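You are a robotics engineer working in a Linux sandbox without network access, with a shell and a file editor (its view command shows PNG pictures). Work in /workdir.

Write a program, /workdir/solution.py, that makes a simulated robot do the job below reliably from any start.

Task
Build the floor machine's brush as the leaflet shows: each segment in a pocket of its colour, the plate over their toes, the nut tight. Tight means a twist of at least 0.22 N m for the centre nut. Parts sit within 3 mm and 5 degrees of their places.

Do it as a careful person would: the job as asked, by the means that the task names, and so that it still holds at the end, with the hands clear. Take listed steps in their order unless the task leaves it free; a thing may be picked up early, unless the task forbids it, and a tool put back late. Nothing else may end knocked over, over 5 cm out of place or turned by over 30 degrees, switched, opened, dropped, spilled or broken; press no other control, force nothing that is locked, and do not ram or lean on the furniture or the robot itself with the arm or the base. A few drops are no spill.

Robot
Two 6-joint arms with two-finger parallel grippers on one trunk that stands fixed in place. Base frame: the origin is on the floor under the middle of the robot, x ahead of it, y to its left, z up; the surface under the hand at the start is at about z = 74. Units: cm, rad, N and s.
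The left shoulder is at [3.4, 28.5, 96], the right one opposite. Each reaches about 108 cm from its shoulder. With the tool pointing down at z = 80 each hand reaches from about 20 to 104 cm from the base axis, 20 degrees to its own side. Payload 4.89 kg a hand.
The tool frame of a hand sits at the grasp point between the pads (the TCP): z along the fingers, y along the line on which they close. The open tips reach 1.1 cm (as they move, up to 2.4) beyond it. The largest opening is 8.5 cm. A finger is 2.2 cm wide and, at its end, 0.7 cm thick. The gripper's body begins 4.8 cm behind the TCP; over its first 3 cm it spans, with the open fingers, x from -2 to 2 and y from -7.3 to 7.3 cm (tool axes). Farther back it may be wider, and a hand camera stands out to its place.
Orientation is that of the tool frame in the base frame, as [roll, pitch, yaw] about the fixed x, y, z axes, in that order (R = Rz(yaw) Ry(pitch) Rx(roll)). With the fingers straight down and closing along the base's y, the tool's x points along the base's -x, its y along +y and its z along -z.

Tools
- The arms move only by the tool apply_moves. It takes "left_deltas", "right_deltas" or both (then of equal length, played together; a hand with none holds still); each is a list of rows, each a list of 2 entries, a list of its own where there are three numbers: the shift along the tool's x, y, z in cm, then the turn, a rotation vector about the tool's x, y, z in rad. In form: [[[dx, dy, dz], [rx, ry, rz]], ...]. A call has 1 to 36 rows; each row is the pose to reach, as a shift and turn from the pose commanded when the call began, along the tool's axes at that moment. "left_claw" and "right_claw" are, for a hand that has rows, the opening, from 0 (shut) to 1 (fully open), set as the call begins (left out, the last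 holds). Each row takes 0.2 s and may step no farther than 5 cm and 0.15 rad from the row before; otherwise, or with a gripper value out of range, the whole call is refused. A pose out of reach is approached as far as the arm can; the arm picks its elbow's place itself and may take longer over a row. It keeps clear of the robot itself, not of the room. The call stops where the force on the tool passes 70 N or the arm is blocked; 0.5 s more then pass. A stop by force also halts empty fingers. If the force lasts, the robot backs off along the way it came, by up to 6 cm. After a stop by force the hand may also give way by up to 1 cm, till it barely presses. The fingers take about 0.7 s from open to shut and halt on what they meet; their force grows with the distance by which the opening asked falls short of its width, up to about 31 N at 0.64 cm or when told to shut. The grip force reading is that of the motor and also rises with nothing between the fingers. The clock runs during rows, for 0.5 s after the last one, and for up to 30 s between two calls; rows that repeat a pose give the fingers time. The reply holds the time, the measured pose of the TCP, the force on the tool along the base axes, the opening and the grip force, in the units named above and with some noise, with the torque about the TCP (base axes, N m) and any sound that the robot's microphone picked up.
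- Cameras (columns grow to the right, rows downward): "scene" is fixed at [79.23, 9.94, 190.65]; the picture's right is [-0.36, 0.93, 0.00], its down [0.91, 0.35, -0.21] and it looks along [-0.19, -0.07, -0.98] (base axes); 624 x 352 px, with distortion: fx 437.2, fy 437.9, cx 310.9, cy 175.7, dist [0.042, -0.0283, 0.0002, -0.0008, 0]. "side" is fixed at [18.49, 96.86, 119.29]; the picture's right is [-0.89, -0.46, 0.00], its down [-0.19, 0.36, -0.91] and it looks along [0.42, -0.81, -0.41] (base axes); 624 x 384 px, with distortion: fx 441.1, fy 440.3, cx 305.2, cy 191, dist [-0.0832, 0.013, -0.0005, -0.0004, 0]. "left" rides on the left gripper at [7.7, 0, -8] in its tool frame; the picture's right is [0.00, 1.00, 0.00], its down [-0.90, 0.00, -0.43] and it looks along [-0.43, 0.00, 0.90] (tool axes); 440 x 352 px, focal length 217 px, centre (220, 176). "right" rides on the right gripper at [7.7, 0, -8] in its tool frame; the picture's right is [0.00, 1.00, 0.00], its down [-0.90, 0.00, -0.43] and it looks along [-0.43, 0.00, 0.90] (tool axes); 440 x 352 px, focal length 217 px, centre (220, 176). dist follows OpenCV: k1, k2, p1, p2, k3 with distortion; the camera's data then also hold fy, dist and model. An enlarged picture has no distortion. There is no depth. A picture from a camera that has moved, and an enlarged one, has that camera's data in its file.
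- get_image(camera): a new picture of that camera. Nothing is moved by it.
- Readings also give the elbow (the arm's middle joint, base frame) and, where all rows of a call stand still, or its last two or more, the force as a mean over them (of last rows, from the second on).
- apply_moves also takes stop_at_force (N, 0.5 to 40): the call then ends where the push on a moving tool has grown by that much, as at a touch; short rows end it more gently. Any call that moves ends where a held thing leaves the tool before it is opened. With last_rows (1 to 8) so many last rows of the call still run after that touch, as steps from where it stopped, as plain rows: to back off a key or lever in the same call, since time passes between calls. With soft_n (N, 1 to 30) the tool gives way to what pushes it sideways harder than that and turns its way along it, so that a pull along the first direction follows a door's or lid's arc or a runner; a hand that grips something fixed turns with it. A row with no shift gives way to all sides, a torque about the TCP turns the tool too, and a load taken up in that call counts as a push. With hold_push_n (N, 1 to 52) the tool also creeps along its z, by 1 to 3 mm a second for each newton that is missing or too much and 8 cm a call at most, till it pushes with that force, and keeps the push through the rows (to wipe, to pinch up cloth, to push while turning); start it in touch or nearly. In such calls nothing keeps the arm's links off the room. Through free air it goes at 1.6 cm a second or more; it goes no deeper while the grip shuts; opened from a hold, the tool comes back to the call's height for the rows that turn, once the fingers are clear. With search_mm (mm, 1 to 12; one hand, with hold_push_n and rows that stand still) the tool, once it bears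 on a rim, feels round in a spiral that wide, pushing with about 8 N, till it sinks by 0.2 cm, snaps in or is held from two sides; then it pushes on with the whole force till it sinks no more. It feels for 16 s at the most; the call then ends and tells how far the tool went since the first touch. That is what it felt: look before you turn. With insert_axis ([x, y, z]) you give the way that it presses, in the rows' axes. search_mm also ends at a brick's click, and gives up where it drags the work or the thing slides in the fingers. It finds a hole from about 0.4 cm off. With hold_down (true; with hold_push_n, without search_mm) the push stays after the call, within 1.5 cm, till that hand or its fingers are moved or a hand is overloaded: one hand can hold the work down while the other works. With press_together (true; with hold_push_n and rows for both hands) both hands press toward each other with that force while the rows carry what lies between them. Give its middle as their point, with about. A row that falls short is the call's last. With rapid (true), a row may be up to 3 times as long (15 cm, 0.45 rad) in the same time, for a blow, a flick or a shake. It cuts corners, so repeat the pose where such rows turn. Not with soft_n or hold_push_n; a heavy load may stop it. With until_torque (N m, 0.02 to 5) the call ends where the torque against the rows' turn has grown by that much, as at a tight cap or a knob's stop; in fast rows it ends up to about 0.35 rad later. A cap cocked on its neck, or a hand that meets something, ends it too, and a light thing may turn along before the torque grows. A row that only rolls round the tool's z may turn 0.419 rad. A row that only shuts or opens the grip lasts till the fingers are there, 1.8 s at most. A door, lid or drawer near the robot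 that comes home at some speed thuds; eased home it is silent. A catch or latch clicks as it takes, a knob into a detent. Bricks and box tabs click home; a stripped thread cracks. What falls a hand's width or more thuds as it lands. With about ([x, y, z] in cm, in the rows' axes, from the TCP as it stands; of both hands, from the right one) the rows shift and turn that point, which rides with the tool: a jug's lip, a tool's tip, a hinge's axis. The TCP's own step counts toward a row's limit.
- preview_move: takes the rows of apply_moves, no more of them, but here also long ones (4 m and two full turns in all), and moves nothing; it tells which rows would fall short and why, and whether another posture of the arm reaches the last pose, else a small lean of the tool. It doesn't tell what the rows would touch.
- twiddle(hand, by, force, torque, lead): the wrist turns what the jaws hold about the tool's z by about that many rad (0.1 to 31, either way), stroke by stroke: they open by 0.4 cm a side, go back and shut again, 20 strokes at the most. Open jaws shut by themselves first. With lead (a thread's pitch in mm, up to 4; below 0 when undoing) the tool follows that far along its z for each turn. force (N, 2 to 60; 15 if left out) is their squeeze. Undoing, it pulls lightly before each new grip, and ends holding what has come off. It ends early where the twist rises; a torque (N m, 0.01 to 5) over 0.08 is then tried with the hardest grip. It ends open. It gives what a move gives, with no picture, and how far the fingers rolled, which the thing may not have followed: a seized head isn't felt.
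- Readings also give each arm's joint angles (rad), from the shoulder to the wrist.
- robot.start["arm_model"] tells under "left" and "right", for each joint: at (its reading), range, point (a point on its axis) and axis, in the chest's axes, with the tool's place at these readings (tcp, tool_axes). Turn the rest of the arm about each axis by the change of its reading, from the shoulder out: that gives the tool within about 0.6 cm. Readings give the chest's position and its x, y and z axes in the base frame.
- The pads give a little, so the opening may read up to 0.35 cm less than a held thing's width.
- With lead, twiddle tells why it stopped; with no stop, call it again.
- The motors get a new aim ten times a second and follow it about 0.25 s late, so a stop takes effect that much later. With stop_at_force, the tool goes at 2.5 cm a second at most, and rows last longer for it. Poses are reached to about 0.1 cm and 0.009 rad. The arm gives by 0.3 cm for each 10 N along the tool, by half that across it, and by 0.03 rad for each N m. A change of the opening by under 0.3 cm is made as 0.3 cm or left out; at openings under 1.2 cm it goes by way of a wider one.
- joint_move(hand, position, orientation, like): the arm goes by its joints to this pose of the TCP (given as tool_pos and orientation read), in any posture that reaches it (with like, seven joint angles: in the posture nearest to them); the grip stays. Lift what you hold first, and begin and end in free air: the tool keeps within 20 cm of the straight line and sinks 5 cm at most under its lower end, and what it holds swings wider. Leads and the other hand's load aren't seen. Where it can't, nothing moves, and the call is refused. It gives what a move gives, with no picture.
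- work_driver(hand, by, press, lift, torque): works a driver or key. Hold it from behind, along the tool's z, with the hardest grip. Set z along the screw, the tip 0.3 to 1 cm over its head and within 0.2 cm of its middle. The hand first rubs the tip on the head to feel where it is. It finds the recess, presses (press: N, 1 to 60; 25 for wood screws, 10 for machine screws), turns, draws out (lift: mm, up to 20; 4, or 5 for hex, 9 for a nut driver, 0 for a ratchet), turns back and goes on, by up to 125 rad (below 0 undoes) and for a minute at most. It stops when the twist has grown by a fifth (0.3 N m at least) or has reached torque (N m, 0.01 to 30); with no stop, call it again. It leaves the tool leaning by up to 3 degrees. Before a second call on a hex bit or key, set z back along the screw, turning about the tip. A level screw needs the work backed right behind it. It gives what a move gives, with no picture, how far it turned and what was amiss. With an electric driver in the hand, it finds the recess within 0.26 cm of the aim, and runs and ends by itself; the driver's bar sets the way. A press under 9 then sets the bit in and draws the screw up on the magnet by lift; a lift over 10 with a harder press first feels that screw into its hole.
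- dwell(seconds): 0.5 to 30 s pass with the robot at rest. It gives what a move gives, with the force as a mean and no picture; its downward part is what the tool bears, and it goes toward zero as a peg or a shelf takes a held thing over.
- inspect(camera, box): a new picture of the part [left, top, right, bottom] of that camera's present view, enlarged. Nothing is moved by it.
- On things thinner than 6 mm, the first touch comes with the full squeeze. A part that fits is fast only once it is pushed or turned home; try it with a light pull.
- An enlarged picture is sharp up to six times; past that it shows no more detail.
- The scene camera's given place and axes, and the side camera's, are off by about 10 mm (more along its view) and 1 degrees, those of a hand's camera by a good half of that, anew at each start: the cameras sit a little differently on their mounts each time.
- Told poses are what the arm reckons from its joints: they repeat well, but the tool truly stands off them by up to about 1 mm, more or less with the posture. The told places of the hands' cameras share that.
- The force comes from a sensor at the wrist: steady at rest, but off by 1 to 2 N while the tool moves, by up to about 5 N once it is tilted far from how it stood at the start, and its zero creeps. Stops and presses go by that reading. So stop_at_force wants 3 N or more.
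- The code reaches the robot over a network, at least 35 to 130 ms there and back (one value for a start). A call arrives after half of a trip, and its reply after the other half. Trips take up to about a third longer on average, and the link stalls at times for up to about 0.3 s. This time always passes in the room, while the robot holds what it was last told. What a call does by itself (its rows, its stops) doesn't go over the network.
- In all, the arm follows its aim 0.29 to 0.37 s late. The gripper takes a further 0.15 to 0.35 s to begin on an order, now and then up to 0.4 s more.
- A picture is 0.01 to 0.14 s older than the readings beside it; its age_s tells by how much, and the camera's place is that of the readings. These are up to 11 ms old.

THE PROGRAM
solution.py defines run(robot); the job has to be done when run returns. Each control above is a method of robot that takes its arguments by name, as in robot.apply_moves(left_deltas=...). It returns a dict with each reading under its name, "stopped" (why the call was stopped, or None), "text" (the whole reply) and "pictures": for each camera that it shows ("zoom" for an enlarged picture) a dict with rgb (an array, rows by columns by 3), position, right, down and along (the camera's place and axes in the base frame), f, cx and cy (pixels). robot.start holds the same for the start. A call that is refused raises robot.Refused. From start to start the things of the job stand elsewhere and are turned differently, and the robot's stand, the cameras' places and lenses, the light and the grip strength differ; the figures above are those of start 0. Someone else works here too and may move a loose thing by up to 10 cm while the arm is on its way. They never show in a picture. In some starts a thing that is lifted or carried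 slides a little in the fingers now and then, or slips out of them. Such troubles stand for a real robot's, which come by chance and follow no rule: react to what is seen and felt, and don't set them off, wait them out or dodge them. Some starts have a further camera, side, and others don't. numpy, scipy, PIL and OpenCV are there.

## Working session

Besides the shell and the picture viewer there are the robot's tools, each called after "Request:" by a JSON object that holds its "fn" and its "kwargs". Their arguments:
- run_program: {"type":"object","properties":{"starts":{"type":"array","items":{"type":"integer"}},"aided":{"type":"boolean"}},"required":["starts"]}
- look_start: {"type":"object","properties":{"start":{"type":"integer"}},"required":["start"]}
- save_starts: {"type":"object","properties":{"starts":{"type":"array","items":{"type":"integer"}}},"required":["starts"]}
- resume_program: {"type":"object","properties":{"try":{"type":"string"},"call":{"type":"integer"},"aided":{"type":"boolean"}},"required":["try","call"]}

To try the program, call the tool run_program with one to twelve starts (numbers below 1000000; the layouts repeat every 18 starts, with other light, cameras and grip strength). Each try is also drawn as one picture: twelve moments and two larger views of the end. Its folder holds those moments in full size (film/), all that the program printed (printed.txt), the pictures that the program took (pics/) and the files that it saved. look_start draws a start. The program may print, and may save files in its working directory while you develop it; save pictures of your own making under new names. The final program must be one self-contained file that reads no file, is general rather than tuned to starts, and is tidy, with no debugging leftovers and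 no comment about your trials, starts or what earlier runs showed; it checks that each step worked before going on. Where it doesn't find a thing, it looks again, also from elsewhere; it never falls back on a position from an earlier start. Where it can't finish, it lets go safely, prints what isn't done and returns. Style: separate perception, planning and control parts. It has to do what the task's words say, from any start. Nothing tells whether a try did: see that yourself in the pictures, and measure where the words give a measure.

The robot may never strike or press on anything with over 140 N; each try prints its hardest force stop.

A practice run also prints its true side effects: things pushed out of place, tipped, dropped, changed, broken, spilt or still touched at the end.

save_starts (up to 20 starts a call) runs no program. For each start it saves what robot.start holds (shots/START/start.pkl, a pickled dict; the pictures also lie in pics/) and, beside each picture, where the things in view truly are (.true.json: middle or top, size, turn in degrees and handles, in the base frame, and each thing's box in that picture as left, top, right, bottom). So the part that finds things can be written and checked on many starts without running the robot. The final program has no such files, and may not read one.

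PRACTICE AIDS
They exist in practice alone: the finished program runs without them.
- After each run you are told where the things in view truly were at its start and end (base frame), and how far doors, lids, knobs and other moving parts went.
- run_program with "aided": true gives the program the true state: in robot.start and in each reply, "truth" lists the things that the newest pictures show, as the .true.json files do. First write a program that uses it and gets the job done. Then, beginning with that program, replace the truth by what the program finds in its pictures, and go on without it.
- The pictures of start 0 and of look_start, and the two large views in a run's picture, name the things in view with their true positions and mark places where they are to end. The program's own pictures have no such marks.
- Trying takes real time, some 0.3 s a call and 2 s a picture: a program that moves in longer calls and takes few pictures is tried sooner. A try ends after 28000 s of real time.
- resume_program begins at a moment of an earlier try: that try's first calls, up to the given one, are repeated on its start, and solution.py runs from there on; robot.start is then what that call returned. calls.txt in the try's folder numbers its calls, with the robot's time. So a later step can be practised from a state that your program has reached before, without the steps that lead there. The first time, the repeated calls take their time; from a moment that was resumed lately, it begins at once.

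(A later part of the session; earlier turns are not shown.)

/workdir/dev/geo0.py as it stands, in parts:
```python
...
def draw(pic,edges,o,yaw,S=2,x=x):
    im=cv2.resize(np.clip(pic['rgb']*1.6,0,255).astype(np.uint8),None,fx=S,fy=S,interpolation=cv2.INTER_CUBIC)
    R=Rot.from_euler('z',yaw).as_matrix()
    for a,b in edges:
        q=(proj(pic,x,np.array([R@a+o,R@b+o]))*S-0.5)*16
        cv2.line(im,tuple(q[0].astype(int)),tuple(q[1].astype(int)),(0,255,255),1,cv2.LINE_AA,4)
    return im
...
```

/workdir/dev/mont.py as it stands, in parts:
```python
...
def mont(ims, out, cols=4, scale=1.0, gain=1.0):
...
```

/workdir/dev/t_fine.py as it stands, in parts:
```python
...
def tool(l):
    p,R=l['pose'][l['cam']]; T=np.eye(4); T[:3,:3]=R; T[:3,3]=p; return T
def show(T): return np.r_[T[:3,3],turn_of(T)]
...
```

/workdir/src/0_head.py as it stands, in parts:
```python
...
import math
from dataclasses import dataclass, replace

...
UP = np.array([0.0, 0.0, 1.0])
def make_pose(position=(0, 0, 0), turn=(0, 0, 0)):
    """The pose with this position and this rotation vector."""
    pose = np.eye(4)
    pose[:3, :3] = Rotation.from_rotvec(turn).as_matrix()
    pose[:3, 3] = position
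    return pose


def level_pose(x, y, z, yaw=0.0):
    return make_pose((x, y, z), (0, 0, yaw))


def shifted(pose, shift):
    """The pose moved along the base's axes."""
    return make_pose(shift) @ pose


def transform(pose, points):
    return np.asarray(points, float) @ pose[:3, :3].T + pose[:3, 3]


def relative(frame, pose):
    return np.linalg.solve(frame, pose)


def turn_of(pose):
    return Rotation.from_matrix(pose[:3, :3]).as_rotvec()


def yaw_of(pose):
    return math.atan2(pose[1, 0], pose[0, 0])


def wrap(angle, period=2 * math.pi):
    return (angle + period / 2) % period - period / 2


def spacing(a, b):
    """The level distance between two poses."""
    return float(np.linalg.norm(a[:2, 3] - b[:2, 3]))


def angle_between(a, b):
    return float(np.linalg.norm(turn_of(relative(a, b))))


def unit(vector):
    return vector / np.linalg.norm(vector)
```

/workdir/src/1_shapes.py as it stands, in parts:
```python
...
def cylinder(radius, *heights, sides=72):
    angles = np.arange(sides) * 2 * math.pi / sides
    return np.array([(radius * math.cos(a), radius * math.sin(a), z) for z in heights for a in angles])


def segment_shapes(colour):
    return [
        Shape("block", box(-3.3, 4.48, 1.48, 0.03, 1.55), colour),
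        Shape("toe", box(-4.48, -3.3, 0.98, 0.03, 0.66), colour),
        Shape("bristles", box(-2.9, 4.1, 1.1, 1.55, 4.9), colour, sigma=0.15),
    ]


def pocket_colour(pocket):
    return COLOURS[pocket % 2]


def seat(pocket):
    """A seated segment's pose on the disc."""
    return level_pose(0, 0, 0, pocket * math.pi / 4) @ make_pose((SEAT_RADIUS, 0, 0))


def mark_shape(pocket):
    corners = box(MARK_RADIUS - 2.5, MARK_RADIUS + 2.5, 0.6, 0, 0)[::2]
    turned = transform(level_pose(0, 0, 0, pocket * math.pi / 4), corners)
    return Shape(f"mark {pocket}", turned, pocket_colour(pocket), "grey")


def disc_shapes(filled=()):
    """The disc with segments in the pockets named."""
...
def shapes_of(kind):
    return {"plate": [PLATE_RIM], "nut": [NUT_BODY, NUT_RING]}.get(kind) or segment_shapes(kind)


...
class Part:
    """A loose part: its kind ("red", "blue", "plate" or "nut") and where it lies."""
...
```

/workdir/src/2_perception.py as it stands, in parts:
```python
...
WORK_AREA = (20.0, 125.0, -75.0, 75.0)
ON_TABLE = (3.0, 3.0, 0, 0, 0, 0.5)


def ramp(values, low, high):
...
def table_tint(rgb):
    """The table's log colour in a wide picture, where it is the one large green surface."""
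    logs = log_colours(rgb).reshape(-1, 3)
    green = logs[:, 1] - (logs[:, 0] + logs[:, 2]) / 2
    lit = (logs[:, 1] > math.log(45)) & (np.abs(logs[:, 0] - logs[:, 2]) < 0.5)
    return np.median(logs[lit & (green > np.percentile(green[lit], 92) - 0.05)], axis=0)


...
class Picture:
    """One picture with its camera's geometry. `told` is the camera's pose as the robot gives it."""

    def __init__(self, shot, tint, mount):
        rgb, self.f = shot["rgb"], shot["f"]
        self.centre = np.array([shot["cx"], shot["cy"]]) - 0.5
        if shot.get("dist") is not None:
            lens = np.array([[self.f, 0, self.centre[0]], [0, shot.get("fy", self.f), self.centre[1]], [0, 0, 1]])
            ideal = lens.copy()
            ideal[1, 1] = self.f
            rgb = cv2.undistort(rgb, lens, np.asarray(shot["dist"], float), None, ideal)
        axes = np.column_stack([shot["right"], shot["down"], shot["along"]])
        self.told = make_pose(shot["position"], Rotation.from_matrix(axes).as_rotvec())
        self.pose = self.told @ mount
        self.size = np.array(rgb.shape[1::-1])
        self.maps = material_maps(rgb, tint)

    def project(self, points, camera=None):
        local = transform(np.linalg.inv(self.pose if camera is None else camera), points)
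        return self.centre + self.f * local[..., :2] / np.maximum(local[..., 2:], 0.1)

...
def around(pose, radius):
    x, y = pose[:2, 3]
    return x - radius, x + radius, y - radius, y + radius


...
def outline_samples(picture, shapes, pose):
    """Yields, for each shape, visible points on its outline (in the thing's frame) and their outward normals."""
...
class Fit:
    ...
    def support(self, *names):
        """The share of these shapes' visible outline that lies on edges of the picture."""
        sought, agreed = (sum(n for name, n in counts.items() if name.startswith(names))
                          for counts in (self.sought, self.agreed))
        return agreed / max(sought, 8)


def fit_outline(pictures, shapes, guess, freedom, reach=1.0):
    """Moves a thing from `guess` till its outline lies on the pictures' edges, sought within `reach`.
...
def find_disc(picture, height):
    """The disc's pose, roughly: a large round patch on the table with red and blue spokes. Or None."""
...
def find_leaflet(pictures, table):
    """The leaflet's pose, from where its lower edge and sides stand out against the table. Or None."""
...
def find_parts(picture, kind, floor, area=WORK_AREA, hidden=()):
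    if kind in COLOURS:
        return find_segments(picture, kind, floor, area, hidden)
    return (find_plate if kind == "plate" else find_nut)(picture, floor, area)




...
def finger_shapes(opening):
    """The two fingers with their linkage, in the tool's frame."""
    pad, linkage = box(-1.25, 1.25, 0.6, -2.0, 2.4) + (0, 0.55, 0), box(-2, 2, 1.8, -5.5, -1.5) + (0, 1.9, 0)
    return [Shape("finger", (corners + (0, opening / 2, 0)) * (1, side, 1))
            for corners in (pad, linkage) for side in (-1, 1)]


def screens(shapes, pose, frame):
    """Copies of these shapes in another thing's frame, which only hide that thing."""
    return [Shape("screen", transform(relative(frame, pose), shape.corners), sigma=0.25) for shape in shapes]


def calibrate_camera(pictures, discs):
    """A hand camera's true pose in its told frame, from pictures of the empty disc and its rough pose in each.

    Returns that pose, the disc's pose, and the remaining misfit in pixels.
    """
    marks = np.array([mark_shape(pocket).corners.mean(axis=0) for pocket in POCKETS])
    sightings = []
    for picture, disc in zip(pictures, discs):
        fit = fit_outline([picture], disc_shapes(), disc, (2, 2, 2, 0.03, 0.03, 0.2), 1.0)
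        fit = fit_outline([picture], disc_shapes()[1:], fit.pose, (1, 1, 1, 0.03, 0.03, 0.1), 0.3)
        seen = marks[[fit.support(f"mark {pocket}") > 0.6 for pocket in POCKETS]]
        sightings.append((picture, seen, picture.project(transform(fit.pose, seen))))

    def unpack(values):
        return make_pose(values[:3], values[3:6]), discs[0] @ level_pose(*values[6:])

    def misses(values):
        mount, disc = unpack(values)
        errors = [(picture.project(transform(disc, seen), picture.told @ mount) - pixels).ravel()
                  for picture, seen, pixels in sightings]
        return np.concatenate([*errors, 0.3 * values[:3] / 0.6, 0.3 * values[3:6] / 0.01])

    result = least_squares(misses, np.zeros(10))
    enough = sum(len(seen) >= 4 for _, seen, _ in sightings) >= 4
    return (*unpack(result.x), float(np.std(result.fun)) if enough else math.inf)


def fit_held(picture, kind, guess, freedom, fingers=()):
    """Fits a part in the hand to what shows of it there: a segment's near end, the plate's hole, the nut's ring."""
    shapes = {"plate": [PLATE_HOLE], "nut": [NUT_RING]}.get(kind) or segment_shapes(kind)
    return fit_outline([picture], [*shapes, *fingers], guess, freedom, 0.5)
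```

```bash
cd /workdir && cat > dev/draw.py <<'EOF'
def overlay(rgb, picture, items, box=None, k=4, gain=1.5):
    "items: list of (shapes, pose, colour)"
    im=np.clip(rgb*gain,0,255).astype(np.uint8)
    im=cv2.resize(im,None,fx=k,fy=k,interpolation=cv2.INTER_CUBIC)
    for shapes,pose,col in items:
        for shape,pts,n in outline_samples(picture,shapes,pose):
            for u,v in picture.project(transform(pose,pts)):
                cv2.circle(im,(int(((u+.5)*k-.5)*16),int(((v+.5)*k-.5)*16)),20,col if shape.sigma<0.12 else (255,255,0),-1,cv2.LINE_AA,4)
    if box: im=im[box[1]*k:box[3]*k,box[0]*k:box[2]*k]
    return im
EOF
cat > dev/t_fine2.py <<'EOF'
exec(open('dev/t_fine.py').read().split("for l in L:")[0]); exec(open('dev/draw.py').read())
sys.path.insert(0,'dev'); from mont import mont
L=pickle.load(open('runs/004_start0/log.pkl','rb')); ims=[]
for i,l in enumerate(L):
    if l['tag']=='held':
        p=Picture(l['pic'],tint,mount); T=tool(l); toe=i<12
        print(show(relative(T,p.told)))
        g=make_pose((0.5 if toe else -0.5,0,3.13))@make_pose(turn=(0,math.pi,0) if toe else (math.pi,0,0))
        fing=screens(finger_shapes(3),T,T@g)
        f=fit_held(p,'red',T@g,(1,.2,0,0,0,0),fing)
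        ims.append(overlay(l['pic']['rgb'],p,[(segment_shapes('red')+fing,f.pose,(0,255,255))],(165,125,295,345),k=3))
mont(ims,'view/m.png',cols=5)
EOF
python dev/t_fine2.py
```

```text
[array([55.25 ,  8.5  ,  0.069]), array([54.5  ,  8.   ,  0.069]), array([54.   ,  7.5  ,  0.068]), array([55.25 ,  8.25 ,  0.069]), array([55.5  ,  7.75 ,  0.068]), array([55.25,  7.  ,  0.07]), array([55.5  ,  8.   ,  0.069])]
[-0.675 -0.27  -0.09   0.004  0.003  0.004] [54.971  7.78  75.325  0.     0.     0.065] 0.12699170365712625 1.2894041538238525
[ 7.697  0.047 -7.931 -0.349 -0.348  1.542]
[ 7.685  0.066 -7.953 -0.35  -0.35   1.543]
[ 7.651 -0.006 -7.949 -0.349 -0.35   1.544]
[ 7.66  -0.07  -7.959 -0.349 -0.351  1.542]
[ 7.632 -0.04  -7.955 -0.349 -0.35   1.543]
[ 7.645 -0.063 -7.965 -0.35  -0.35   1.543]
[ 7.635 -0.066 -7.935 -0.349 -0.349  1.544]
[ 7.625  0.073 -7.94  -0.35  -0.349  1.543]
[ 7.654  0.044 -7.955 -0.349 -0.348  1.544]
[ 7.67   0.052 -7.98  -0.349 -0.348  1.543]
```

View /workdir/view/m.png

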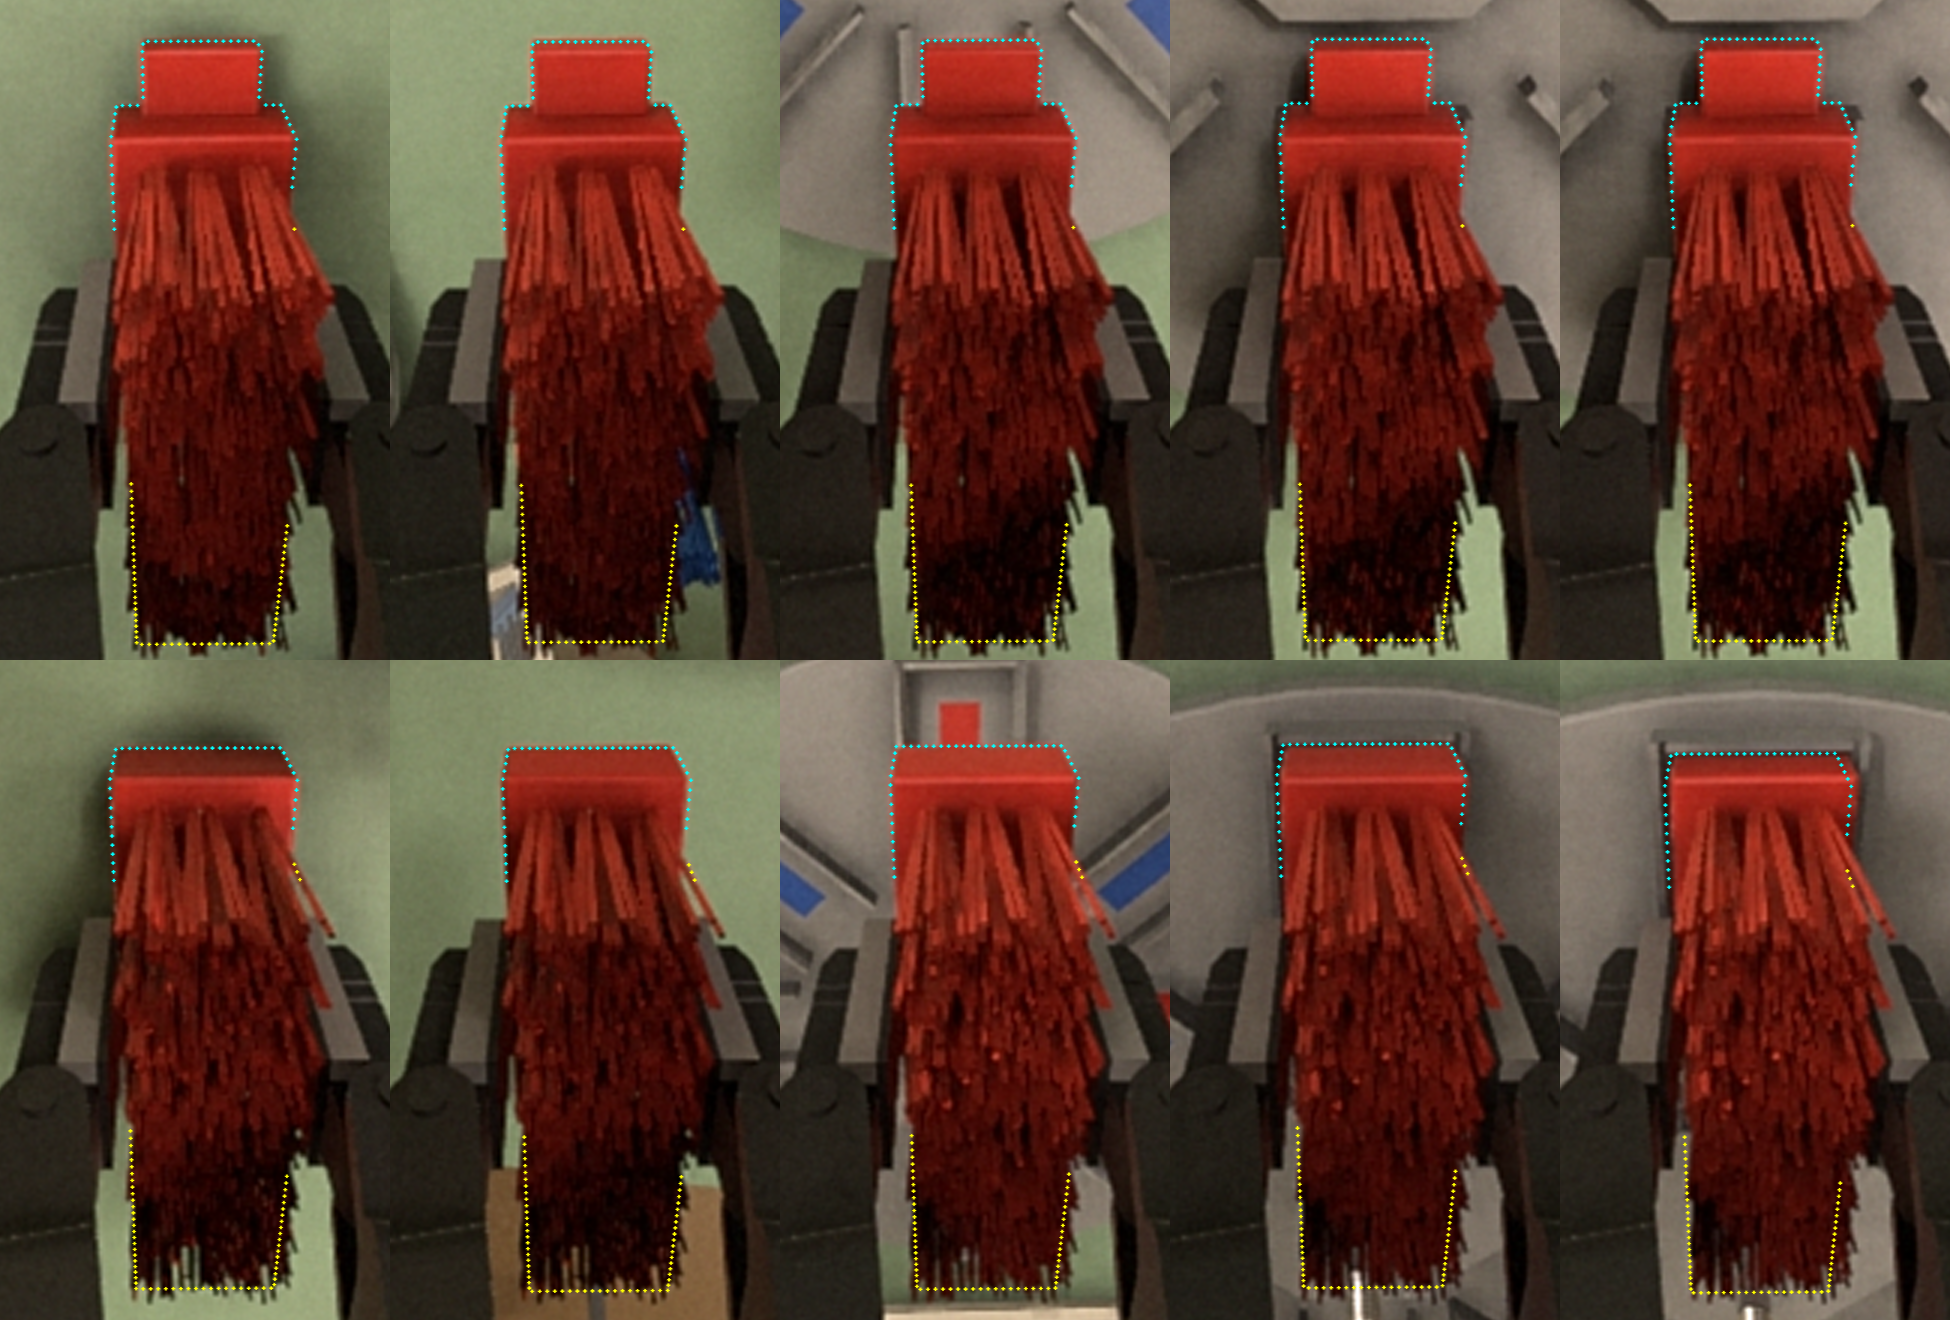

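```bash
cd /workdir && cat > dev/t3.py <<'EOF'
import pickle,sys,time
exec(''.join(open(f'src/{n}.py').read() for n in ('0_head','1_shapes','2_perception')))
np.set_printoptions(precision=3, suppress=True, linewidth=160)
def tool(l):
    p,R=l['pose'][l['cam']]; T=np.eye(4); T[:3,:3]=R; T[:3,3]=p; return T
def show(T): return np.r_[T[:3,3],turn_of(T)]
for r in ('003','004','006'):
  for i,l in enumerate(pickle.load(open(f'runs/{r}_start0/log.pkl','rb'))):
    if l['cam']=='side': continue
    s=l['pic']; C=np.eye(4); C[:3,:3]=np.column_stack([s['right'],s['down'],s['along']]); C[:3,3]=s['position']
    T=tool(l); N=np.eye(4); N[:3,3]=(7.7,0,-8); a=math.asin(0.431); N[:3,:3]=np.array([[0,1,0],[-math.cos(a),0,-math.sin(a)],[-math.sin(a),0,math.cos(a)]]).T
    T2=C@np.linalg.inv(N)
    print(r,i,l['tag'],l['cam'][0],T[:3,3],'tool-frame',show(relative(T,T2)),'base',T2[:3,3]-T[:3,3])
for i in range(8):
    s=pickle.load(open(f'shots/{i}/start.pkl','rb'))
    for h in ('left','right'):
        p=s['pictures'][h]; C=np.eye(4); C[:3,:3]=np.column_stack([p['right'],p['down'],p['along']]); C[:3,3]=p['position']
        T=make_pose(s[h+'_tool_pos'],Rotation.from_euler('xyz',s[h+'_orientation']).as_rotvec()); print(i,h,show(relative(T,C@np.linalg.inv(N))),p['f'])
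EOF
python dev/t3.py | cut -c1-150; sed -n 1,12p runs/004_start0/calls.txt | cut -c1-200
```

```text
003 0 disc l [53.03  7.7  96.78] tool-frame [-0.066  0.027  0.042 -0.    -0.001  0.001] base [ 0.056  0.027 -0.055]
003 1 disczoom l [53.03  7.7  96.78] tool-frame [-0.058  0.057  0.03   0.001 -0.001  0.001] base [ 0.05   0.057 -0.041]
003 2 disc l [55.25  8.3  95.05] tool-frame [-0.103 -0.017  0.047 -0.     0.    -0.001] base [ 0.047  0.072 -0.075]
003 3 disczoom l [55.25  8.3  95.05] tool-frame [-0.105 -0.009  0.056 -0.001  0.    -0.001] base [ 0.039  0.075 -0.085]
003 4 disc l [53.42  9.63 98.75] tool-frame [-0.075 -0.059  0.034 -0.001 -0.     0.002] base [ 0.015  0.08  -0.061]
003 5 disczoom l [53.42  9.63 98.75] tool-frame [-0.077 -0.063  0.032 -0.001 -0.     0.003] base [ 0.016  0.084 -0.06 ]
003 6 disc l [50.69  6.41 92.44] tool-frame [-0.072  0.105  0.048  0.002  0.002 -0.   ] base [ 0.038  0.121 -0.048]
003 7 disczoom l [50.69  6.41 92.44] tool-frame [-0.075  0.085  0.05   0.003  0.002 -0.001] base [ 0.047  0.103 -0.05 ]
003 8 disc l [55.03  7.46 96.94] tool-frame [ 0.001  0.101  0.08   0.001  0.002 -0.001] base [ 0.086  0.059 -0.076]
003 9 disczoom l [55.03  7.46 96.94] tool-frame [0.013 0.093 0.073 0.001 0.002 0.001] base [ 0.074  0.066 -0.066]
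003 10 disc l [58.01 11.88 94.27] tool-frame [ 0.063 -0.015  0.105 -0.     0.001 -0.001] base [ 0.025  0.06  -0.105]
003 11 disczoom l [58.01 11.88 94.27] tool-frame [ 0.061 -0.018  0.099 -0.     0.002 -0.001] base [ 0.022  0.059 -0.099]
003 12 disc l [ 57.47   6.29 109.68] tool-frame [-0.037  0.077  0.043  0.     0.002  0.002] base [ 0.051  0.06  -0.054]
003 13 disczoom l [ 57.47   6.29 109.68] tool-frame [-0.017  0.083  0.04   0.001  0.002  0.002] base [ 0.039  0.074 -0.044]
003 14 leaf l [ 66.91  -2.62 108.96] tool-frame [-0.007  0.064  0.054  0.    -0.002  0.   ] base [ 0.025  0.064 -0.049]
003 15 leafz l [ 66.91  -2.62 108.96] tool-frame [-0.007  0.08   0.06   0.    -0.002  0.   ] base [ 0.027  0.08  -0.054]
003 16 leafz l [ 66.91  -2.62 108.96] tool-frame [-0.006  0.078  0.068  0.    -0.002  0.001] base [ 0.028  0.078 -0.062]
003 17 leafz l [ 66.91  -2.62 108.96] tool-frame [-0.01   0.077  0.056  0.001 -0.003  0.001] base [ 0.029  0.077 -0.049]
003 18 leafz l [ 66.91  -2.62 108.96] tool-frame [-0.008  0.077  0.065  0.001 -0.003  0.001] base [ 0.03   0.077 -0.059]
003 19 seg l [55.12 31.92 87.81] tool-frame [-0.013  0.059  0.075 -0.001  0.001 -0.001] base [ 0.041  0.045 -0.074]
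003 20 seg l [55.68 29.36 87.86] tool-frame [-0.06   0.018  0.044  0.     0.     0.   ] base [ 0.015  0.06  -0.044]
003 21 seg l [52.83 24.69 85.56] tool-frame [-0.063 -0.018  0.071  0.     0.001  0.001] base [ 0.062  0.067 -0.032]
003 22 seg l [59.88 31.41 87.59] tool-frame [-0.118  0.093  0.064 -0.001 -0.     0.001] base [ 0.065  0.105 -0.107]
003 23 seg l [59.28 35.41 86.75] tool-frame [ 0.062 -0.009  0.008  0.001  0.003  0.001] base [ 0.022  0.053 -0.026]
003 24 plate l [62.17 53.1  86.49] tool-frame [-0.127  0.111  0.088  0.002  0.    -0.001] base [ 0.079  0.11  -0.133]
003 25 plate l [51.52 53.2  84.51] tool-frame [0.01  0.042 0.111 0.001 0.001 0.001] base [ 0.045  0.042 -0.102]
003 26 plate l [58.68 51.45 86.84] tool-frame [-0.083 -0.053  0.064  0.    -0.001 -0.001] base [ 0.058  0.079 -0.064]
003 27 nut r [ 69.61 -16.79  84.52] tool-frame [-0.006  0.093  0.053 -0.    -0.001  0.001] base [-0.017  0.093 -0.051]
003 28 nut r [ 60.57 -16.6   83.35] tool-frame [ 0.043  0.115  0.016 -0.001  0.001  0.   ] base [-0.031  0.115 -0.034]
003 29 nut r [ 65.67 -17.51  85.16] tool-frame [-0.061  0.128  0.07  -0.001 -0.     0.001] base [-0.075  0.12  -0.069]
004 0 pocket l [47.8   9.91 84.81] tool-frame [-0.094  0.005  0.004 -0.     0.     0.   ] base [ 0.045  0.071 -0.043]
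004 1 pocket l [43.8   4.14 84.6 ] tool-frame [-0.044  0.006  0.031  0.001  0.    -0.001] base [ 0.025  0.045 -0.016]
004 2 stud l [49.27  7.75 85.73] tool-frame [-0.042  0.036  0.029 -0.001 -0.     0.001] base [ 0.051  0.037 -0.005]
004 3 pre l [57.09 30.61 86.  ] tool-frame [ 0.019  0.062  0.064 -0.001  0.001 -0.001] base [ 0.016  0.064 -0.063]
004 4 held l [57.01 30.58 77.12] tool-frame [ 0.006  0.058  0.078 -0.001  0.001 -0.   ] base [ 0.024  0.053 -0.078]
004 5 held l [57.   30.72 85.98] tool-frame [-0.02   0.056  0.044  0.    -0.001  0.001] base [ 0.046  0.038 -0.043]
004 6 held l [54.4  16.89 85.99] tool-frame [-0.052 -0.021  0.047  0.    -0.     0.002] base [ 0.018  0.053 -0.047]
004 7 held l [54.47 16.85 79.38] tool-frame [-0.044 -0.079  0.037  0.001 -0.    -0.   ] base [ 0.077  0.049 -0.038]
004 9 held l [54.49 16.85 79.3 ] tool-frame [-0.065 -0.049  0.049  0.001  0.     0.   ] base [ 0.045  0.068 -0.049]
004 11 after l [54.41 16.97 87.99] tool-frame [-0.05  -0.042  0.055 -0.    -0.001  0.   ] base [ 0.039  0.052 -0.056]
004 12 pre l [75.44 47.5  86.12] tool-frame [-0.031 -0.066  0.038  0.003  0.     0.002] base [ 0.06   0.041 -0.038]
004 13 held l [75.43 47.45 77.16] tool-frame [-0.06  -0.069  0.031  0.    -0.001  0.   ] base [ 0.059  0.07  -0.031]
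004 14 held l [75.47 47.47 85.96] tool-frame [-0.058 -0.072  0.072 -0.     0.001  0.001] base [ 0.062  0.069 -0.072]
004 15 held l [45.58  7.28 86.21] tool-frame [-0.074  0.076  0.062 -0.001  0.     0.001] base [ 0.07   0.079 -0.062]
004 16 held l [45.83  7.24 79.38] tool-frame [-0.032  0.043  0.057 -0.001  0.002  0.001] base [ 0.03   0.045 -0.057]
004 18 held l [45.97  7.22 78.56] tool-frame [-0.025  0.056  0.026 -0.001  0.001  0.   ] base [ 0.022  0.058 -0.026]
004 20 after l [45.8   7.23 88.  ] tool-frame [-0.055  0.062  0.025 -0.     0.001  0.   ] base [ 0.052  0.066 -0.025]
006 0 held l [58.82 53.22 76.9 ] tool-frame [-0.039  0.072  0.05  -0.001  0.001  0.   ] base [ 0.039  0.072 -0.05 ]
006 1 held l [58.83 53.22 87.97] tool-frame [-0.057  0.077  0.052 -0.     0.001  0.001] base [ 0.057  0.077 -0.052]
006 2 held l [54.94  7.66 83.98] tool-frame [-0.067  0.073  0.042 -0.001 -0.     0.001] base [ 0.067  0.073 -0.042]
006 3 held l [54.95  7.68 82.35] tool-frame [-0.036  0.04   0.043 -0.001  0.     0.001] base [ 0.036  0.04  -0.044]
006 4 held l [54.93  7.7  81.97] tool-frame [-0.046  0.07   0.012 -0.001 -0.     0.001] base [ 0.046  0.07  -0.013]
006 5 after l [54.97  7.72 88.02] tool-frame [-0.013  0.072  0.026 -0.001  0.002  0.   ] base [ 0.013  0.072 -0.026]
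006 6 held r [ 66.3  -16.69  76.71] tool-frame [0.035 0.135 0.045 0.    0.001 0.   ] base [-0.035  0.135 -0.045]
006 7 held r [55.01  7.77 82.48] tool-frame [0.042 0.125 0.042 0.    0.001 0.   ] base [-0.042  0.125 -0.042]
006 8 held r [54.99  7.73 81.28] tool-frame [ 0.004  0.122  0.045 -0.001  0.     0.001] base [-0.004  0.122 -0.045]
0 left [-0.044  0.071  0.076  0.     0.001  0.   ] 217.4
0 right [ 0.007  0.099  0.047  0.001 -0.     0.   ] 217.4
1 left [ 0.02   0.045  0.049  0.001 -0.    -0.001] 217.4
1 right [ 0.083 -0.027  0.033  0.     0.    -0.001] 217.4
2 left [-0.068  0.034  0.082 -0.002  0.002 -0.002] 217.4
2 right [-0.092  0.103  0.057 -0.     0.002 -0.   ] 217.4
3 left [ 0.068 -0.048  0.048 -0.002  0.001  0.001] 217.4
3 right [ 0.038 -0.106  0.029 -0.002 -0.     0.001] 217.4
4 left [-0.093  0.04   0.036 -0.    -0.     0.   ] 217.4
4 right [-0.086  0.108  0.034 -0.    -0.001  0.002] 217.4
5 left [ 0.031 -0.062  0.049  0.     0.001 -0.001] 217.4
5 right [-0.078 -0.073  0.071  0.002 -0.001 -0.001] 217.4
6 left [-0.049 -0.04   0.041  0.001  0.003  0.001] 217.4
6 right [-0.059  0.056  0.039  0.001  0.003  0.001] 217.4
7 left [ 0.049 -0.017  0.039  0.002 -0.     0.   ] 217.4
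7 right [ 0.058 -0.147  0.028  0.002 -0.001  0.001] 217.4
1 3.1 s apply_moves
2 7.5 s apply_moves
3 9.2 s apply_moves
4 12.1 s apply_moves
5 13.8 s apply_moves
6 16.3 s apply_moves
7 18.0 s apply_moves
8 20.6 s apply_moves
9 22.1 s apply_moves
10 24.4 s apply_moves
11 25.5 s apply_moves
12 25.6 s get_image
```

```bash
cd /workdir && python - <<'EOF'
import re
p='src/0_head.py'; s=open(p).read()
s=s.replace("from dataclasses import dataclass, replace","from dataclasses import dataclass, field, replace")
open(p,'w').write(s)
p='src/2_perception.py'; s=open(p).read()
s=s.replace('''ON_TABLE = (3.0, 3.0, 0, 0, 0, 0.5)
''','''ON_TABLE = (3.0, 3.0, 0, 0, 0, 0.5)
CAMERA = make_pose((7.7, 0, -7.95), (0, -0.4456, 0)) @ level_pose(0, 0, 0, math.pi / 2)
''')
s=s.replace('''    """One picture with its camera's geometry. `told` is the camera's pose as the robot gives it."""
''','''    """One picture with its camera's geometry.

    `told` is the camera's pose as the robot gives it, and `tool` the pose of the hand that it rides on.
    """
''')
s=s.replace('''        self.pose = self.told @ mount
''','''        self.pose, self.tool = self.told @ mount, self.told @ np.linalg.inv(CAMERA)
''')
open(p,'w').write(s)
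EOF
cat > src/3_planning.py <<'EOF'


# ======================================================================================
# Planning
# ======================================================================================

FINGERS_DOWN = make_pose(turn=(math.pi, 0, 0))
TIP_REACH, PAD_HALF_WIDTH, PAD_THICKNESS = 2.34, 1.1, 0.7
HELD_WIDTH = {"red": 3.0, "blue": 3.0, "plate": 3.2, "nut": 3.7}
TIP_HEIGHT = {"red": 0.9, "blue": 0.9, "plate": 0.55, "nut": 0.4}
LIFT = 8.0
LEAST_ROOM, AMPLE_ROOM = 0.3, 3.0
ROW_SHIFT, ROW_TURN = 4.5, 0.13
RELAY_COST = 100.0


class Setback(Exception):
    """A step went wrong; it may be tried anew."""


class Unfinished(Exception):
    """The job cannot go on."""


class Linkage:
    """An arm's build, read from the robot's model of it."""

    def __init__(self, model, chest):
        points, axes = transform(chest, model["point"]), np.asarray(model["axis"]) @ chest[:3, :3].T
        tool, across = transform(chest, model["tcp"]), axes[1]
        self.base = points[0]
        self.length = sum(np.linalg.norm(np.cross(points[b] - points[a], across)) for a, b in ((1, 3), (3, 4)))
        self.link = abs((points[5] - points[6]) @ axes[5]) or abs((points[4] - points[6]) @ axes[5])
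        self.link = abs((points[4] - points[6]) @ axes[5])
        self.hand = abs((tool - points[5]) @ axes[6])
        self.offset = (points[6] - self.base) @ across
        self.roll_limit = model["range"][6][1]

    def posture(self, pose):
        """The azimuth of the arm's plane, the wrist's roll, and the place of the link behind the wrist."""
        wrist = pose[:3, 3] - self.hand * pose[:3, 2]
        out = wrist - self.base
        azimuth = math.atan2(out[1], out[0]) - math.asin(self.offset / max(math.hypot(*out[:2]), 20.0))
        link = unit(np.cross(pose[:3, 2], (-math.sin(azimuth), math.cos(azimuth), 0)))
        return azimuth, math.atan2(-link @ pose[:3, 1], -link @ pose[:3, 0]), wrist - self.link * link

    def spare(self, pose):
        """How far the pose lies within the arm's reach and its wrist's range, roughly in cm."""
        _, roll, knuckle = self.posture(pose)
        span = math.sqrt(max(np.sum((knuckle - self.base) ** 2) - self.offset ** 2, 0))
        return min(1.5 * (self.length - span), span - 15, 12 * (self.roll_limit - 0.04 - abs(roll)))

    def glide(self, start, goal):
        """Poses one row apart from start to goal; the hand turns the way that the wrist's range allows."""
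        tilts, headings = [], []
        for pose in (start, goal):
            axis = np.cross(-UP, pose[:3, 2])
            tilts.append(axis / np.sinc(math.acos(min(-pose[2, 2], 1)) / math.pi))
            natural = sum(self.posture(pose)[:2]) + math.pi
            headings.append(natural + wrap(yaw_of(make_pose(turn=-tilts[-1]) @ pose) - natural))
        ends = np.column_stack([(start[:3, 3], goal[:3, 3]), tilts, headings])
        change = ends[1] - ends[0]
        rows = math.ceil(max(np.linalg.norm(change[:3]) / ROW_SHIFT, 1e-6,
                             (np.linalg.norm(change[3:6]) + abs(change[6])) / ROW_TURN))
        return [make_pose(at[:3], at[3:6]) @ level_pose(0, 0, 0, at[6]) @ FINGERS_DOWN
                for at in np.linspace(*ends, rows + 1)[1:]]


@dataclass
class Grip:
    """A way to hold a part: `tool` is the hand's pose in the part's frame."""

    kind: str
    heading: float
    pitch: float = 0.0
    roll: float = 0.0

    def __post_init__(self):
        tips = (TIP_HEIGHT[self.kind] - 0.65 * (self.roll != 0 and self.kind in COLOURS)
                + PAD_HALF_WIDTH * abs(math.sin(self.pitch))
                + (HELD_WIDTH[self.kind] / 2 + PAD_THICKNESS) * abs(math.sin(self.roll)))
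        self.tool = (level_pose(BLOCK_MIDDLE * (self.kind in COLOURS), 0, tips, self.heading) @ FINGERS_DOWN
                     @ make_pose(turn=(0, self.pitch, 0)) @ make_pose(turn=(self.roll, 0, 0))
                     @ make_pose((0, 0, -TIP_REACH)))
        self.opening = HELD_WIDTH[self.kind] + 2 + 4 * abs(self.roll)
        self.effort = 12 * abs(self.pitch) + 30 * abs(self.roll)

    @property
    def suits_assembly(self):
        return self.roll == 0 and (self.pitch == 0 or self.kind in COLOURS)


def grips_for(kind):
    headings = (0, math.pi) if kind in COLOURS else np.arange(16) * math.pi / 8
    leans = itertools.product((0, -0.12, 0.12, -0.24, 0.24, -0.36, 0.36), (0, -0.12, 0.12, -0.22, 0.22))
    return sorted((Grip(kind, heading, *lean) for lean in leans for heading in headings), key=lambda grip: grip.effort)


def hand_balls(opening, load=None):
    """Balls (x, y, z, radius) in the tool's frame that cover the hand, its camera and the part in it."""
    half = opening / 2
    finger = [(-0.55, half + 0.35, 1.7, 0.6), (0.55, half + 0.35, 1.7, 0.6), (0, half + 0.5, -0.3, 1.0),
              (0, half + 1.6, -3.2, 1.8), (0, min(half + 1.8, 5.2), -6.3, 2.2)]
    balls = [(x, side * y, z, radius) for x, y, z, radius in finger for side in (-1, 1)]
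    balls += [(0, 0, -9, 4.3), (0, 0, -14, 4.5), (0, 0, -19, 5), (0, 0, -25, 6.5), (7.9, 0, -9.2, 3.3), (5, 0, -12, 2.5)]
    if load is not None:
        if load.is_segment:
            centres, radius = list(itertools.product((-3, 0, 3), [0], (1.5, 3.6))), 1.6
        else:
            centres, radius = cylinder(4.2 if load.kind == "plate" else 1.1, 0.8, sides=10), 0.9
        balls += [(*centre, radius) for centre in transform(load.pose, centres)]
    return np.array(balls)


def gaps_to_part(part, points):
    length, width, height, rounding = {"plate": (0, 0, PLATE_HEIGHT, PLATE_RADIUS), "nut": (0, 0, NUT_HEIGHT, 1.9)}.get(
        part.kind, (9, 3, SEGMENT_HEIGHT, 0))
    local = transform(np.linalg.inv(part.pose), points) - (0, 0, height / 2)
    beyond = np.maximum(np.abs(local) - np.array([length, width, height]) / 2, 0)
    return np.hypot(np.maximum(np.hypot(beyond[:, 0], beyond[:, 1]) - rounding, 0), beyond[:, 2])


@dataclass
class World:
    """What is known of the table and the things on it."""

    table: float = NOMINAL_TABLE
    disc: np.ndarray = None
    leaflet: np.ndarray = None
    loose: list = field(default_factory=list)
    filled: set = field(default_factory=set)
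    places: list = field(default_factory=list)

    def loose_of(self, kind):
        return [part for part in self.loose if part.kind == kind]

    def empty_pockets(self, colour):
        return [pocket for pocket in POCKETS if pocket_colour(pocket) == colour and pocket not in self.filled]

    def note(self, part):
        """Takes in a sighting, in place of an earlier one of the same part."""
        self.loose = [other for other in self.loose
                      if other.kind != part.kind or spacing(other.pose, part.pose) > 2.8] + [part]
        self.places.append(part.pose[:2, 3])

    def gaps(self, points, ignored=None):
        """Each point's distance from the leaflet, the wall behind it and the parts."""
        gaps = [np.full(len(points), np.inf)]
        if self.leaflet is not None:
            x, y, z = transform(np.linalg.inv(self.leaflet), points).T
            front = (LEAFLET_SLANT * z - LEAFLET_HEIGHT * x) / math.hypot(LEAFLET_SLANT, LEAFLET_HEIGHT)
            profile, side = np.maximum(front, z - LEAFLET_HEIGHT), np.abs(y) - LEAFLET_HALF_WIDTH
            gaps.append(np.hypot(np.maximum(profile, 0), np.maximum(side, 0)) - 0.7)
            gaps.append(self.leaflet[0, 3] + LEAFLET_DEPTH - points[:, 0])
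        seated = [Part(pocket_colour(pocket), self.disc @ seat(pocket)) for pocket in self.filled]
        low = points[:, 2].min() < self.table + 16
        gaps += [gaps_to_part(part, points) + 0.1 for part in self.loose + seated if part is not ignored and low]
        return np.min(gaps, axis=0)


@dataclass
class Plan:
    """One part's next journey: into a pocket, onto the stud, or to a free spot on the table."""

    cost: float
    side: str
    part: Part
    grip: Grip
    pocket: int = None
    relay: bool = False


class Planner:
    """Chooses arms, grips, viewpoints and routes that are within reach and clear of things."""

    def __init__(self, world, linkages):
        self.world, self.linkages = world, linkages
        self.grips = {kind: grips_for(kind) for kind in HELD_WIDTH}

    def rest_pose(self, side):
        base = self.linkages[side].base
        return level_pose(base[0] + 30, base[1] * 1.25, self.world.table + 34, math.pi) @ FINGERS_DOWN

    def room(self, side, pose, balls, ignored=None, floor=-np.inf):
        """The least of the arm's spare reach and the hand's distance from things, up to AMPLE_ROOM."""
        linkage = self.linkages[side]
        spare = min(linkage.spare(pose), AMPLE_ROOM)
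        if spare < LEAST_ROOM:
            return spare
        points = np.vstack([transform(pose, balls[:, :3]), linkage.posture(pose)[2]])
        resting = self.rest_pose("left" if side == "right" else "right")[:3, 3] + 12 * UP
        gaps = [self.world.gaps(points, ignored), points[:, 2] - floor, np.linalg.norm(points - resting, axis=1) - 18]
        return min(spare, np.min(gaps - np.r_[balls[:, 3], 6.5]))

    def strain(self, side, poses, opening, ignored=None):
        """A cost that grows as the room at these poses shrinks; infinite where there is none."""
        cost, balls = 0.0, hand_balls(opening)
        for pose in poses:
            room = self.room(side, pose, balls, ignored)
            if room < LEAST_ROOM:
                return math.inf
            cost = max(cost, (AMPLE_ROOM - room) ** 2)
        return cost

    def pick_cost(self, side, part, grip):
        pose = part.pose @ grip.tool
        return grip.effort + self.strain(side, (pose, pose @ make_pose((0, 0, -LIFT))), grip.opening, part)

    def place_cost(self, side, place, grip, ignored=None):
        pose = place @ grip.tool
        above = shifted(pose, (self.world.table + LIFT - place[2, 3]) * UP)
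        return self.strain(side, (pose, above), HELD_WIDTH[grip.kind] + 1.3, ignored)

    def stud_cost(self, side, part):
        above = shifted(self.world.disc, STUD_HEIGHT * UP)
        return min(self.place_cost(side, above, Grip(part.kind, k * math.pi / 2), part) for k in range(4))

    def direct_plan(self, part, pocket):
        """The cheapest way for one hand to take the part to its place, or None."""
        best = None
        for side in self.linkages:
            onward = None if part.is_segment else self.stud_cost(side, part)
            crossing = 0.05 * abs(part.pose[1, 3] - self.linkages[side].base[1])
            for grip in self.grips[part.kind]:
                if onward == math.inf or (best and grip.effort > best.cost):
                    break
                cost = crossing + self.pick_cost(side, part, grip) if grip.suits_assembly else math.inf
                if cost < math.inf:
                    cost += self.place_cost(side, self.world.disc @ seat(pocket), grip) if onward is None else onward
                if cost < (best.cost if best else math.inf):
                    best = Plan(cost, side, part, grip, pocket)
        return best

    def relay_plan(self, part, pocket):
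        """The cheapest way to pick the part up at all, so as to set it down at a better spot. Or None."""
        best = None
        for grip, side in itertools.product(self.grips[part.kind], self.linkages):
            if best and RELAY_COST + grip.effort > best.cost:
                break
            cost = RELAY_COST + self.pick_cost(side, part, grip)
            if cost < (best.cost if best else math.inf):
                best = Plan(cost, side, part, grip, pocket, relay=True)
        return best

    def plan(self, part, pocket):
        return self.direct_plan(part, pocket) or self.relay_plan(part, pocket)

    def next_plan(self, kind, busy_side):
        """Shares the pockets out among the parts at least cost; the arm at work goes on first. Or None."""
        parts = self.world.loose_of(kind)
        pockets = self.world.empty_pockets(kind) if kind in COLOURS else [None]
        plans = {(part, pocket): self.plan(part, pocket) for part in parts for pocket in pockets}
        count = min(len(parts), len(pockets))
        shares = ([plans[pair] for pair in zip(some_parts, some_pockets)]
                  for some_parts in itertools.combinations(parts, count)
                  for some_pockets in itertools.permutations(pockets, count))
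        share = min(shares, key=lambda share: sum(plan.cost if plan else 9 * RELAY_COST for plan in share))
        return min(filter(None, share), key=lambda plan: (plan.relay, plan.side != busy_side, plan.cost), default=None)

    def free_spot(self, side, grip, pocket, near):
        """Where this hand can set its part down so that it can be taken on from there, or None."""
        world = self.world
        hull = cv2.convexHull(np.array([*world.places, world.disc[:2, 3]], np.float32))
        points = np.array([(x, y, world.table + 1) for x in np.arange(*WORK_AREA[:2], 3.0)
                           for y in np.arange(*WORK_AREA[2:], 3.0) if cv2.pointPolygonTest(hull, (x, y), True) > -2])
        gaps = np.minimum(world.gaps(points), np.linalg.norm(points[:, :2] - world.disc[:2, 3], axis=1) - DISC_RADIUS)
        costs = 0.15 * np.linalg.norm(points - near[:3, 3], axis=1) + 2 * np.maximum(9 - gaps, 0)
        best, best_cost = None, math.inf
        for index in np.argsort(costs):
            if costs[index] > best_cost:
                break
            for turn in np.arange(8) * math.pi / 4 if gaps[index] > 6 else ():
                spot = level_pose(*points[index, :2], world.table, yaw_of(near) + turn)
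                cost = costs[index] + 0.3 * abs(wrap(turn)) + self.place_cost(side, spot, grip)
                if cost < best_cost:
                    onward = self.direct_plan(Part(grip.kind, spot), pocket)
                    cost += onward.cost if onward else RELAY_COST
                if cost < best_cost:
                    best, best_cost = spot, cost
            costs[index] = math.inf
            if best is not None and np.isinf(costs).sum() > 30 and best_cost < RELAY_COST:
                break
        return best

    def viewpoint(self, side, target, distance, aim, like, balls):
        """A pose much like `like` whose camera has the target at this distance, `aim` off the fingers' direction."""
        lean_axis = unit(np.cross(target - self.linkages[side].base, UP))
        changes = itertools.product((0, 0.12, 0.25, 0.4, 0.55, 0.7), np.arange(-7, 9) * math.pi / 8, (1, 1.15, 1.35))
        best, best_cost = None, math.inf
        for effort, lean, turn, farther in sorted((10 * a + 3 * abs(b) + 12 * (c - 1), a, b, c) for a, b, c in changes):
            if effort > best_cost:
                break
            pose = make_pose(turn=lean * lean_axis) @ level_pose(0, 0, 0, turn) @ like
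            sight = CAMERA[:3, 3] + distance * farther * np.array([-math.sin(aim), 0, math.cos(aim)])
            pose[:3, 3] = target - pose[:3, :3] @ sight
            room = self.room(side, pose, balls, floor=self.world.table + 4)
            if room > 2 * LEAST_ROOM and effort + (AMPLE_ROOM - room) ** 2 < best_cost:
                best, best_cost = pose, effort + (AMPLE_ROOM - room) ** 2
        if best is None:
            raise Setback("no place to look from")
        return best

    def route(self, side, start, goal, balls):
        """Poses from start to goal: straight if that is clear, else drawn back toward the robot or higher."""
        needed = min(1.2, *(self.room(side, end, balls) - 0.25 for end in (start, goal)))
        farthest = max(start[0, 3], goal[0, 3])
        for rise, back in itertools.product((0, 3, 10), (0, 8, 16, 26, 38)):
            vias = [shifted(end, (min(farthest - back - end[0, 3], 0), 0, rise)) for end in (start, goal)]
            stops = [start, *vias, goal] if rise or back else [start, goal]
            poses = [pose for a, b in zip(stops, stops[1:]) for pose in self.linkages[side].glide(a, b)]
            if all(self.room(side, pose, balls) >= needed for pose in poses):
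                return poses
        raise Setback("no clear way there")
EOF
sed -i '/self.link = abs((points\[5\] - points\[6\]) @ axes\[5\]) or/d' src/3_planning.py
cat > src/4_control.py <<'EOF'


# ======================================================================================
# Control
# ======================================================================================

FULL_OPENING = 8.53
STILL = [[0.0, 0.0, 0.0], [0.0, 0.0, 0.0]]
CLOSE_UP = [110, 22, 330, 198]


class Arm:
    """One arm with its gripper and camera. `load` is the part in the hand, posed in the tool's frame."""

    def __init__(self, robot, side):
        self.robot, self.side, self.readings = robot, side, dict(robot.start)
        self.mount, self.offset, self.load = np.eye(4), np.zeros(3), None
        self.tint = table_tint(robot.start["pictures"][side]["rgb"])

    @property
    def pose(self):
        """The tool's pose, in the frame in which its camera measures."""
        turn = Rotation.from_euler("xyz", self.readings[f"{self.side}_orientation"]).as_rotvec()
        return make_pose(self.offset + self.readings[f"{self.side}_tool_pos"], turn)

    @property
    def width(self):
        return self.readings[f"{self.side}_width"]

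    @property
    def balls(self):
        return hand_balls(self.width, self.load)

    def look(self, box=None):
        if box is None:
            shot = self.robot.get_image(camera=self.side)["pictures"][self.side]
        else:
            shot = self.robot.inspect(camera=self.side, box=box)["pictures"]["zoom"]
        picture = Picture(shot, self.tint, self.mount)
        self.offset = self.offset + 0.5 * np.clip(picture.tool[:3, 3] - self.pose[:3, 3], -0.15, 0.15)
        return picture

    def send(self, rows, **options):
        """Plays rows; returns why they were stopped, or None."""
        reply = self.robot.apply_moves(**{f"{self.side}_deltas": rows}, **options)
        self.readings.update(reply)
        if self.load is not None and (self.width < HELD_WIDTH[self.load.kind] - 0.8):
            raise Slipped(self.load.kind)
        return reply["stopped"]

    def play(self, poses, **options):
        start = self.pose
        steps = [relative(start, pose) for pose in poses]
        return self.send([[step[:3, 3].tolist(), turn_of(step).tolist()] for step in steps], **options)

    def follow(self, poses, opening=None):
        """Moves through free air and comes to rest at the last pose."""
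        options = {} if opening is None else {f"{self.side}_claw": min(opening / FULL_OPENING, 1.0)}
        while poses:
            count = 34 if all(angle_between(self.pose, pose) < 2.4 for pose in poses[:34]) else 18
            batch, poses = poses[:count], poses[count:]
            stopped = self.play(batch + batch[-1:] * 2, **options)
            if stopped or np.linalg.norm(self.pose[:3, 3] - batch[-1][:3, 3]) > 1.0:
                raise Setback(f"the {self.side} arm did not get there ({stopped})")

    def line(self, goal, stride):
        start = self.pose
        step = relative(start, goal)
        rows = min(max(math.ceil(np.linalg.norm(step[:3, 3]) / stride), math.ceil(angle_between(start, goal) / 0.1), 1), 34)
        return [start @ make_pose(share * step[:3, 3], share * turn_of(step)) for share in np.arange(1, rows + 1) / rows]

    def shift_to(self, goal, stride=2.5):
        self.follow(self.line(goal, stride))

    def feel_to(self, goal, force, stride):
        """Goes toward the goal till it meets this force; returns whether it did."""
        return bool(self.play(self.line(goal, stride), stop_at_force=force))

    def feel_for_hole(self, force, radius_mm):
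        """Presses straight down and feels round in a spiral till the part sinks in."""
        down = (self.pose[:3, :3].T @ -UP).tolist()
        self.send([STILL] * 20, hold_push_n=force, search_mm=radius_mm, insert_axis=down)

    def set_fingers(self, opening):
        self.send([STILL] * 5, **{f"{self.side}_claw": min(opening / FULL_OPENING, 1.0)})

    def release(self):
        self.load = None
        self.set_fingers(self.width + 1.3)

    def twist(self, by, torque):
        """Screws the nut by that angle; returns how far the fingers rolled and why they stopped."""
        self.load = None
        reply = self.robot.twiddle(hand=self.side, by=by, force=15, torque=torque,
                                   lead=math.copysign(THREAD_PITCH_MM, by))
        self.readings.update(reply)
        return abs(reply.get("fingers rolled", 0.0)), reply["stopped"] or ""


class Slipped(Setback):
    """The part has left the fingers."""
EOF
cat > src/5_job.py <<'EOF'


# ======================================================================================
# The job
# ======================================================================================

TRIES_PER_PART = 9
TIGHT_TORQUE = 0.32


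class Job:
    def __init__(self, robot):
        chest = np.eye(4)
        chest[:3, :3], chest[:3, 3] = np.transpose(robot.start["chest axes"]), robot.start["chest position"]
        self.robot, self.world = robot, World()
        self.arms = {side: Arm(robot, side) for side in ("left", "right")}
        self.planner = Planner(self.world, {side: Linkage(robot.start["arm_model"][side], chest) for side in self.arms})
        self.busy_side, self.done = None, set()

    def build(self):
        self.get_bearings()
        for colour in COLOURS:
            while self.world.empty_pockets(colour):
                self.install(colour)
        self.install("plate")
        self.install("nut")

    def left_to_do(self):
        empty = len(POCKETS) - len(self.world.filled)
        return ([f"{empty} of the segments are not in their pockets"] * (empty > 0)
                + ["the plate is not on"] * ("plate" not in self.done)
                + ["the nut is not tight"] * ("nut" not in self.done))

    # ---- Moving about ----

    def go(self, arm, goal, opening=None):
        arm.follow(self.planner.route(arm.side, arm.pose, goal, arm.balls), opening)

    def rise(self, arm):
        """Lifts the hand straight up till it and its load are above the parts."""
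        missing = self.world.table + LIFT + 3.2 - arm.pose[2, 3]
        if missing > 1:
            arm.shift_to(shifted(arm.pose, missing * UP))

    def rest(self, arm):
        goal = self.planner.rest_pose(arm.side)
        if spacing(arm.pose, goal) > 2:
            self.rise(arm)
            self.go(arm, goal)

    def engage(self, side):
        """Sends the other arm to its rest and returns this one."""
        self.rest(self.arms["left" if side == "right" else "right"])
        self.busy_side = side
        return self.arms[side]

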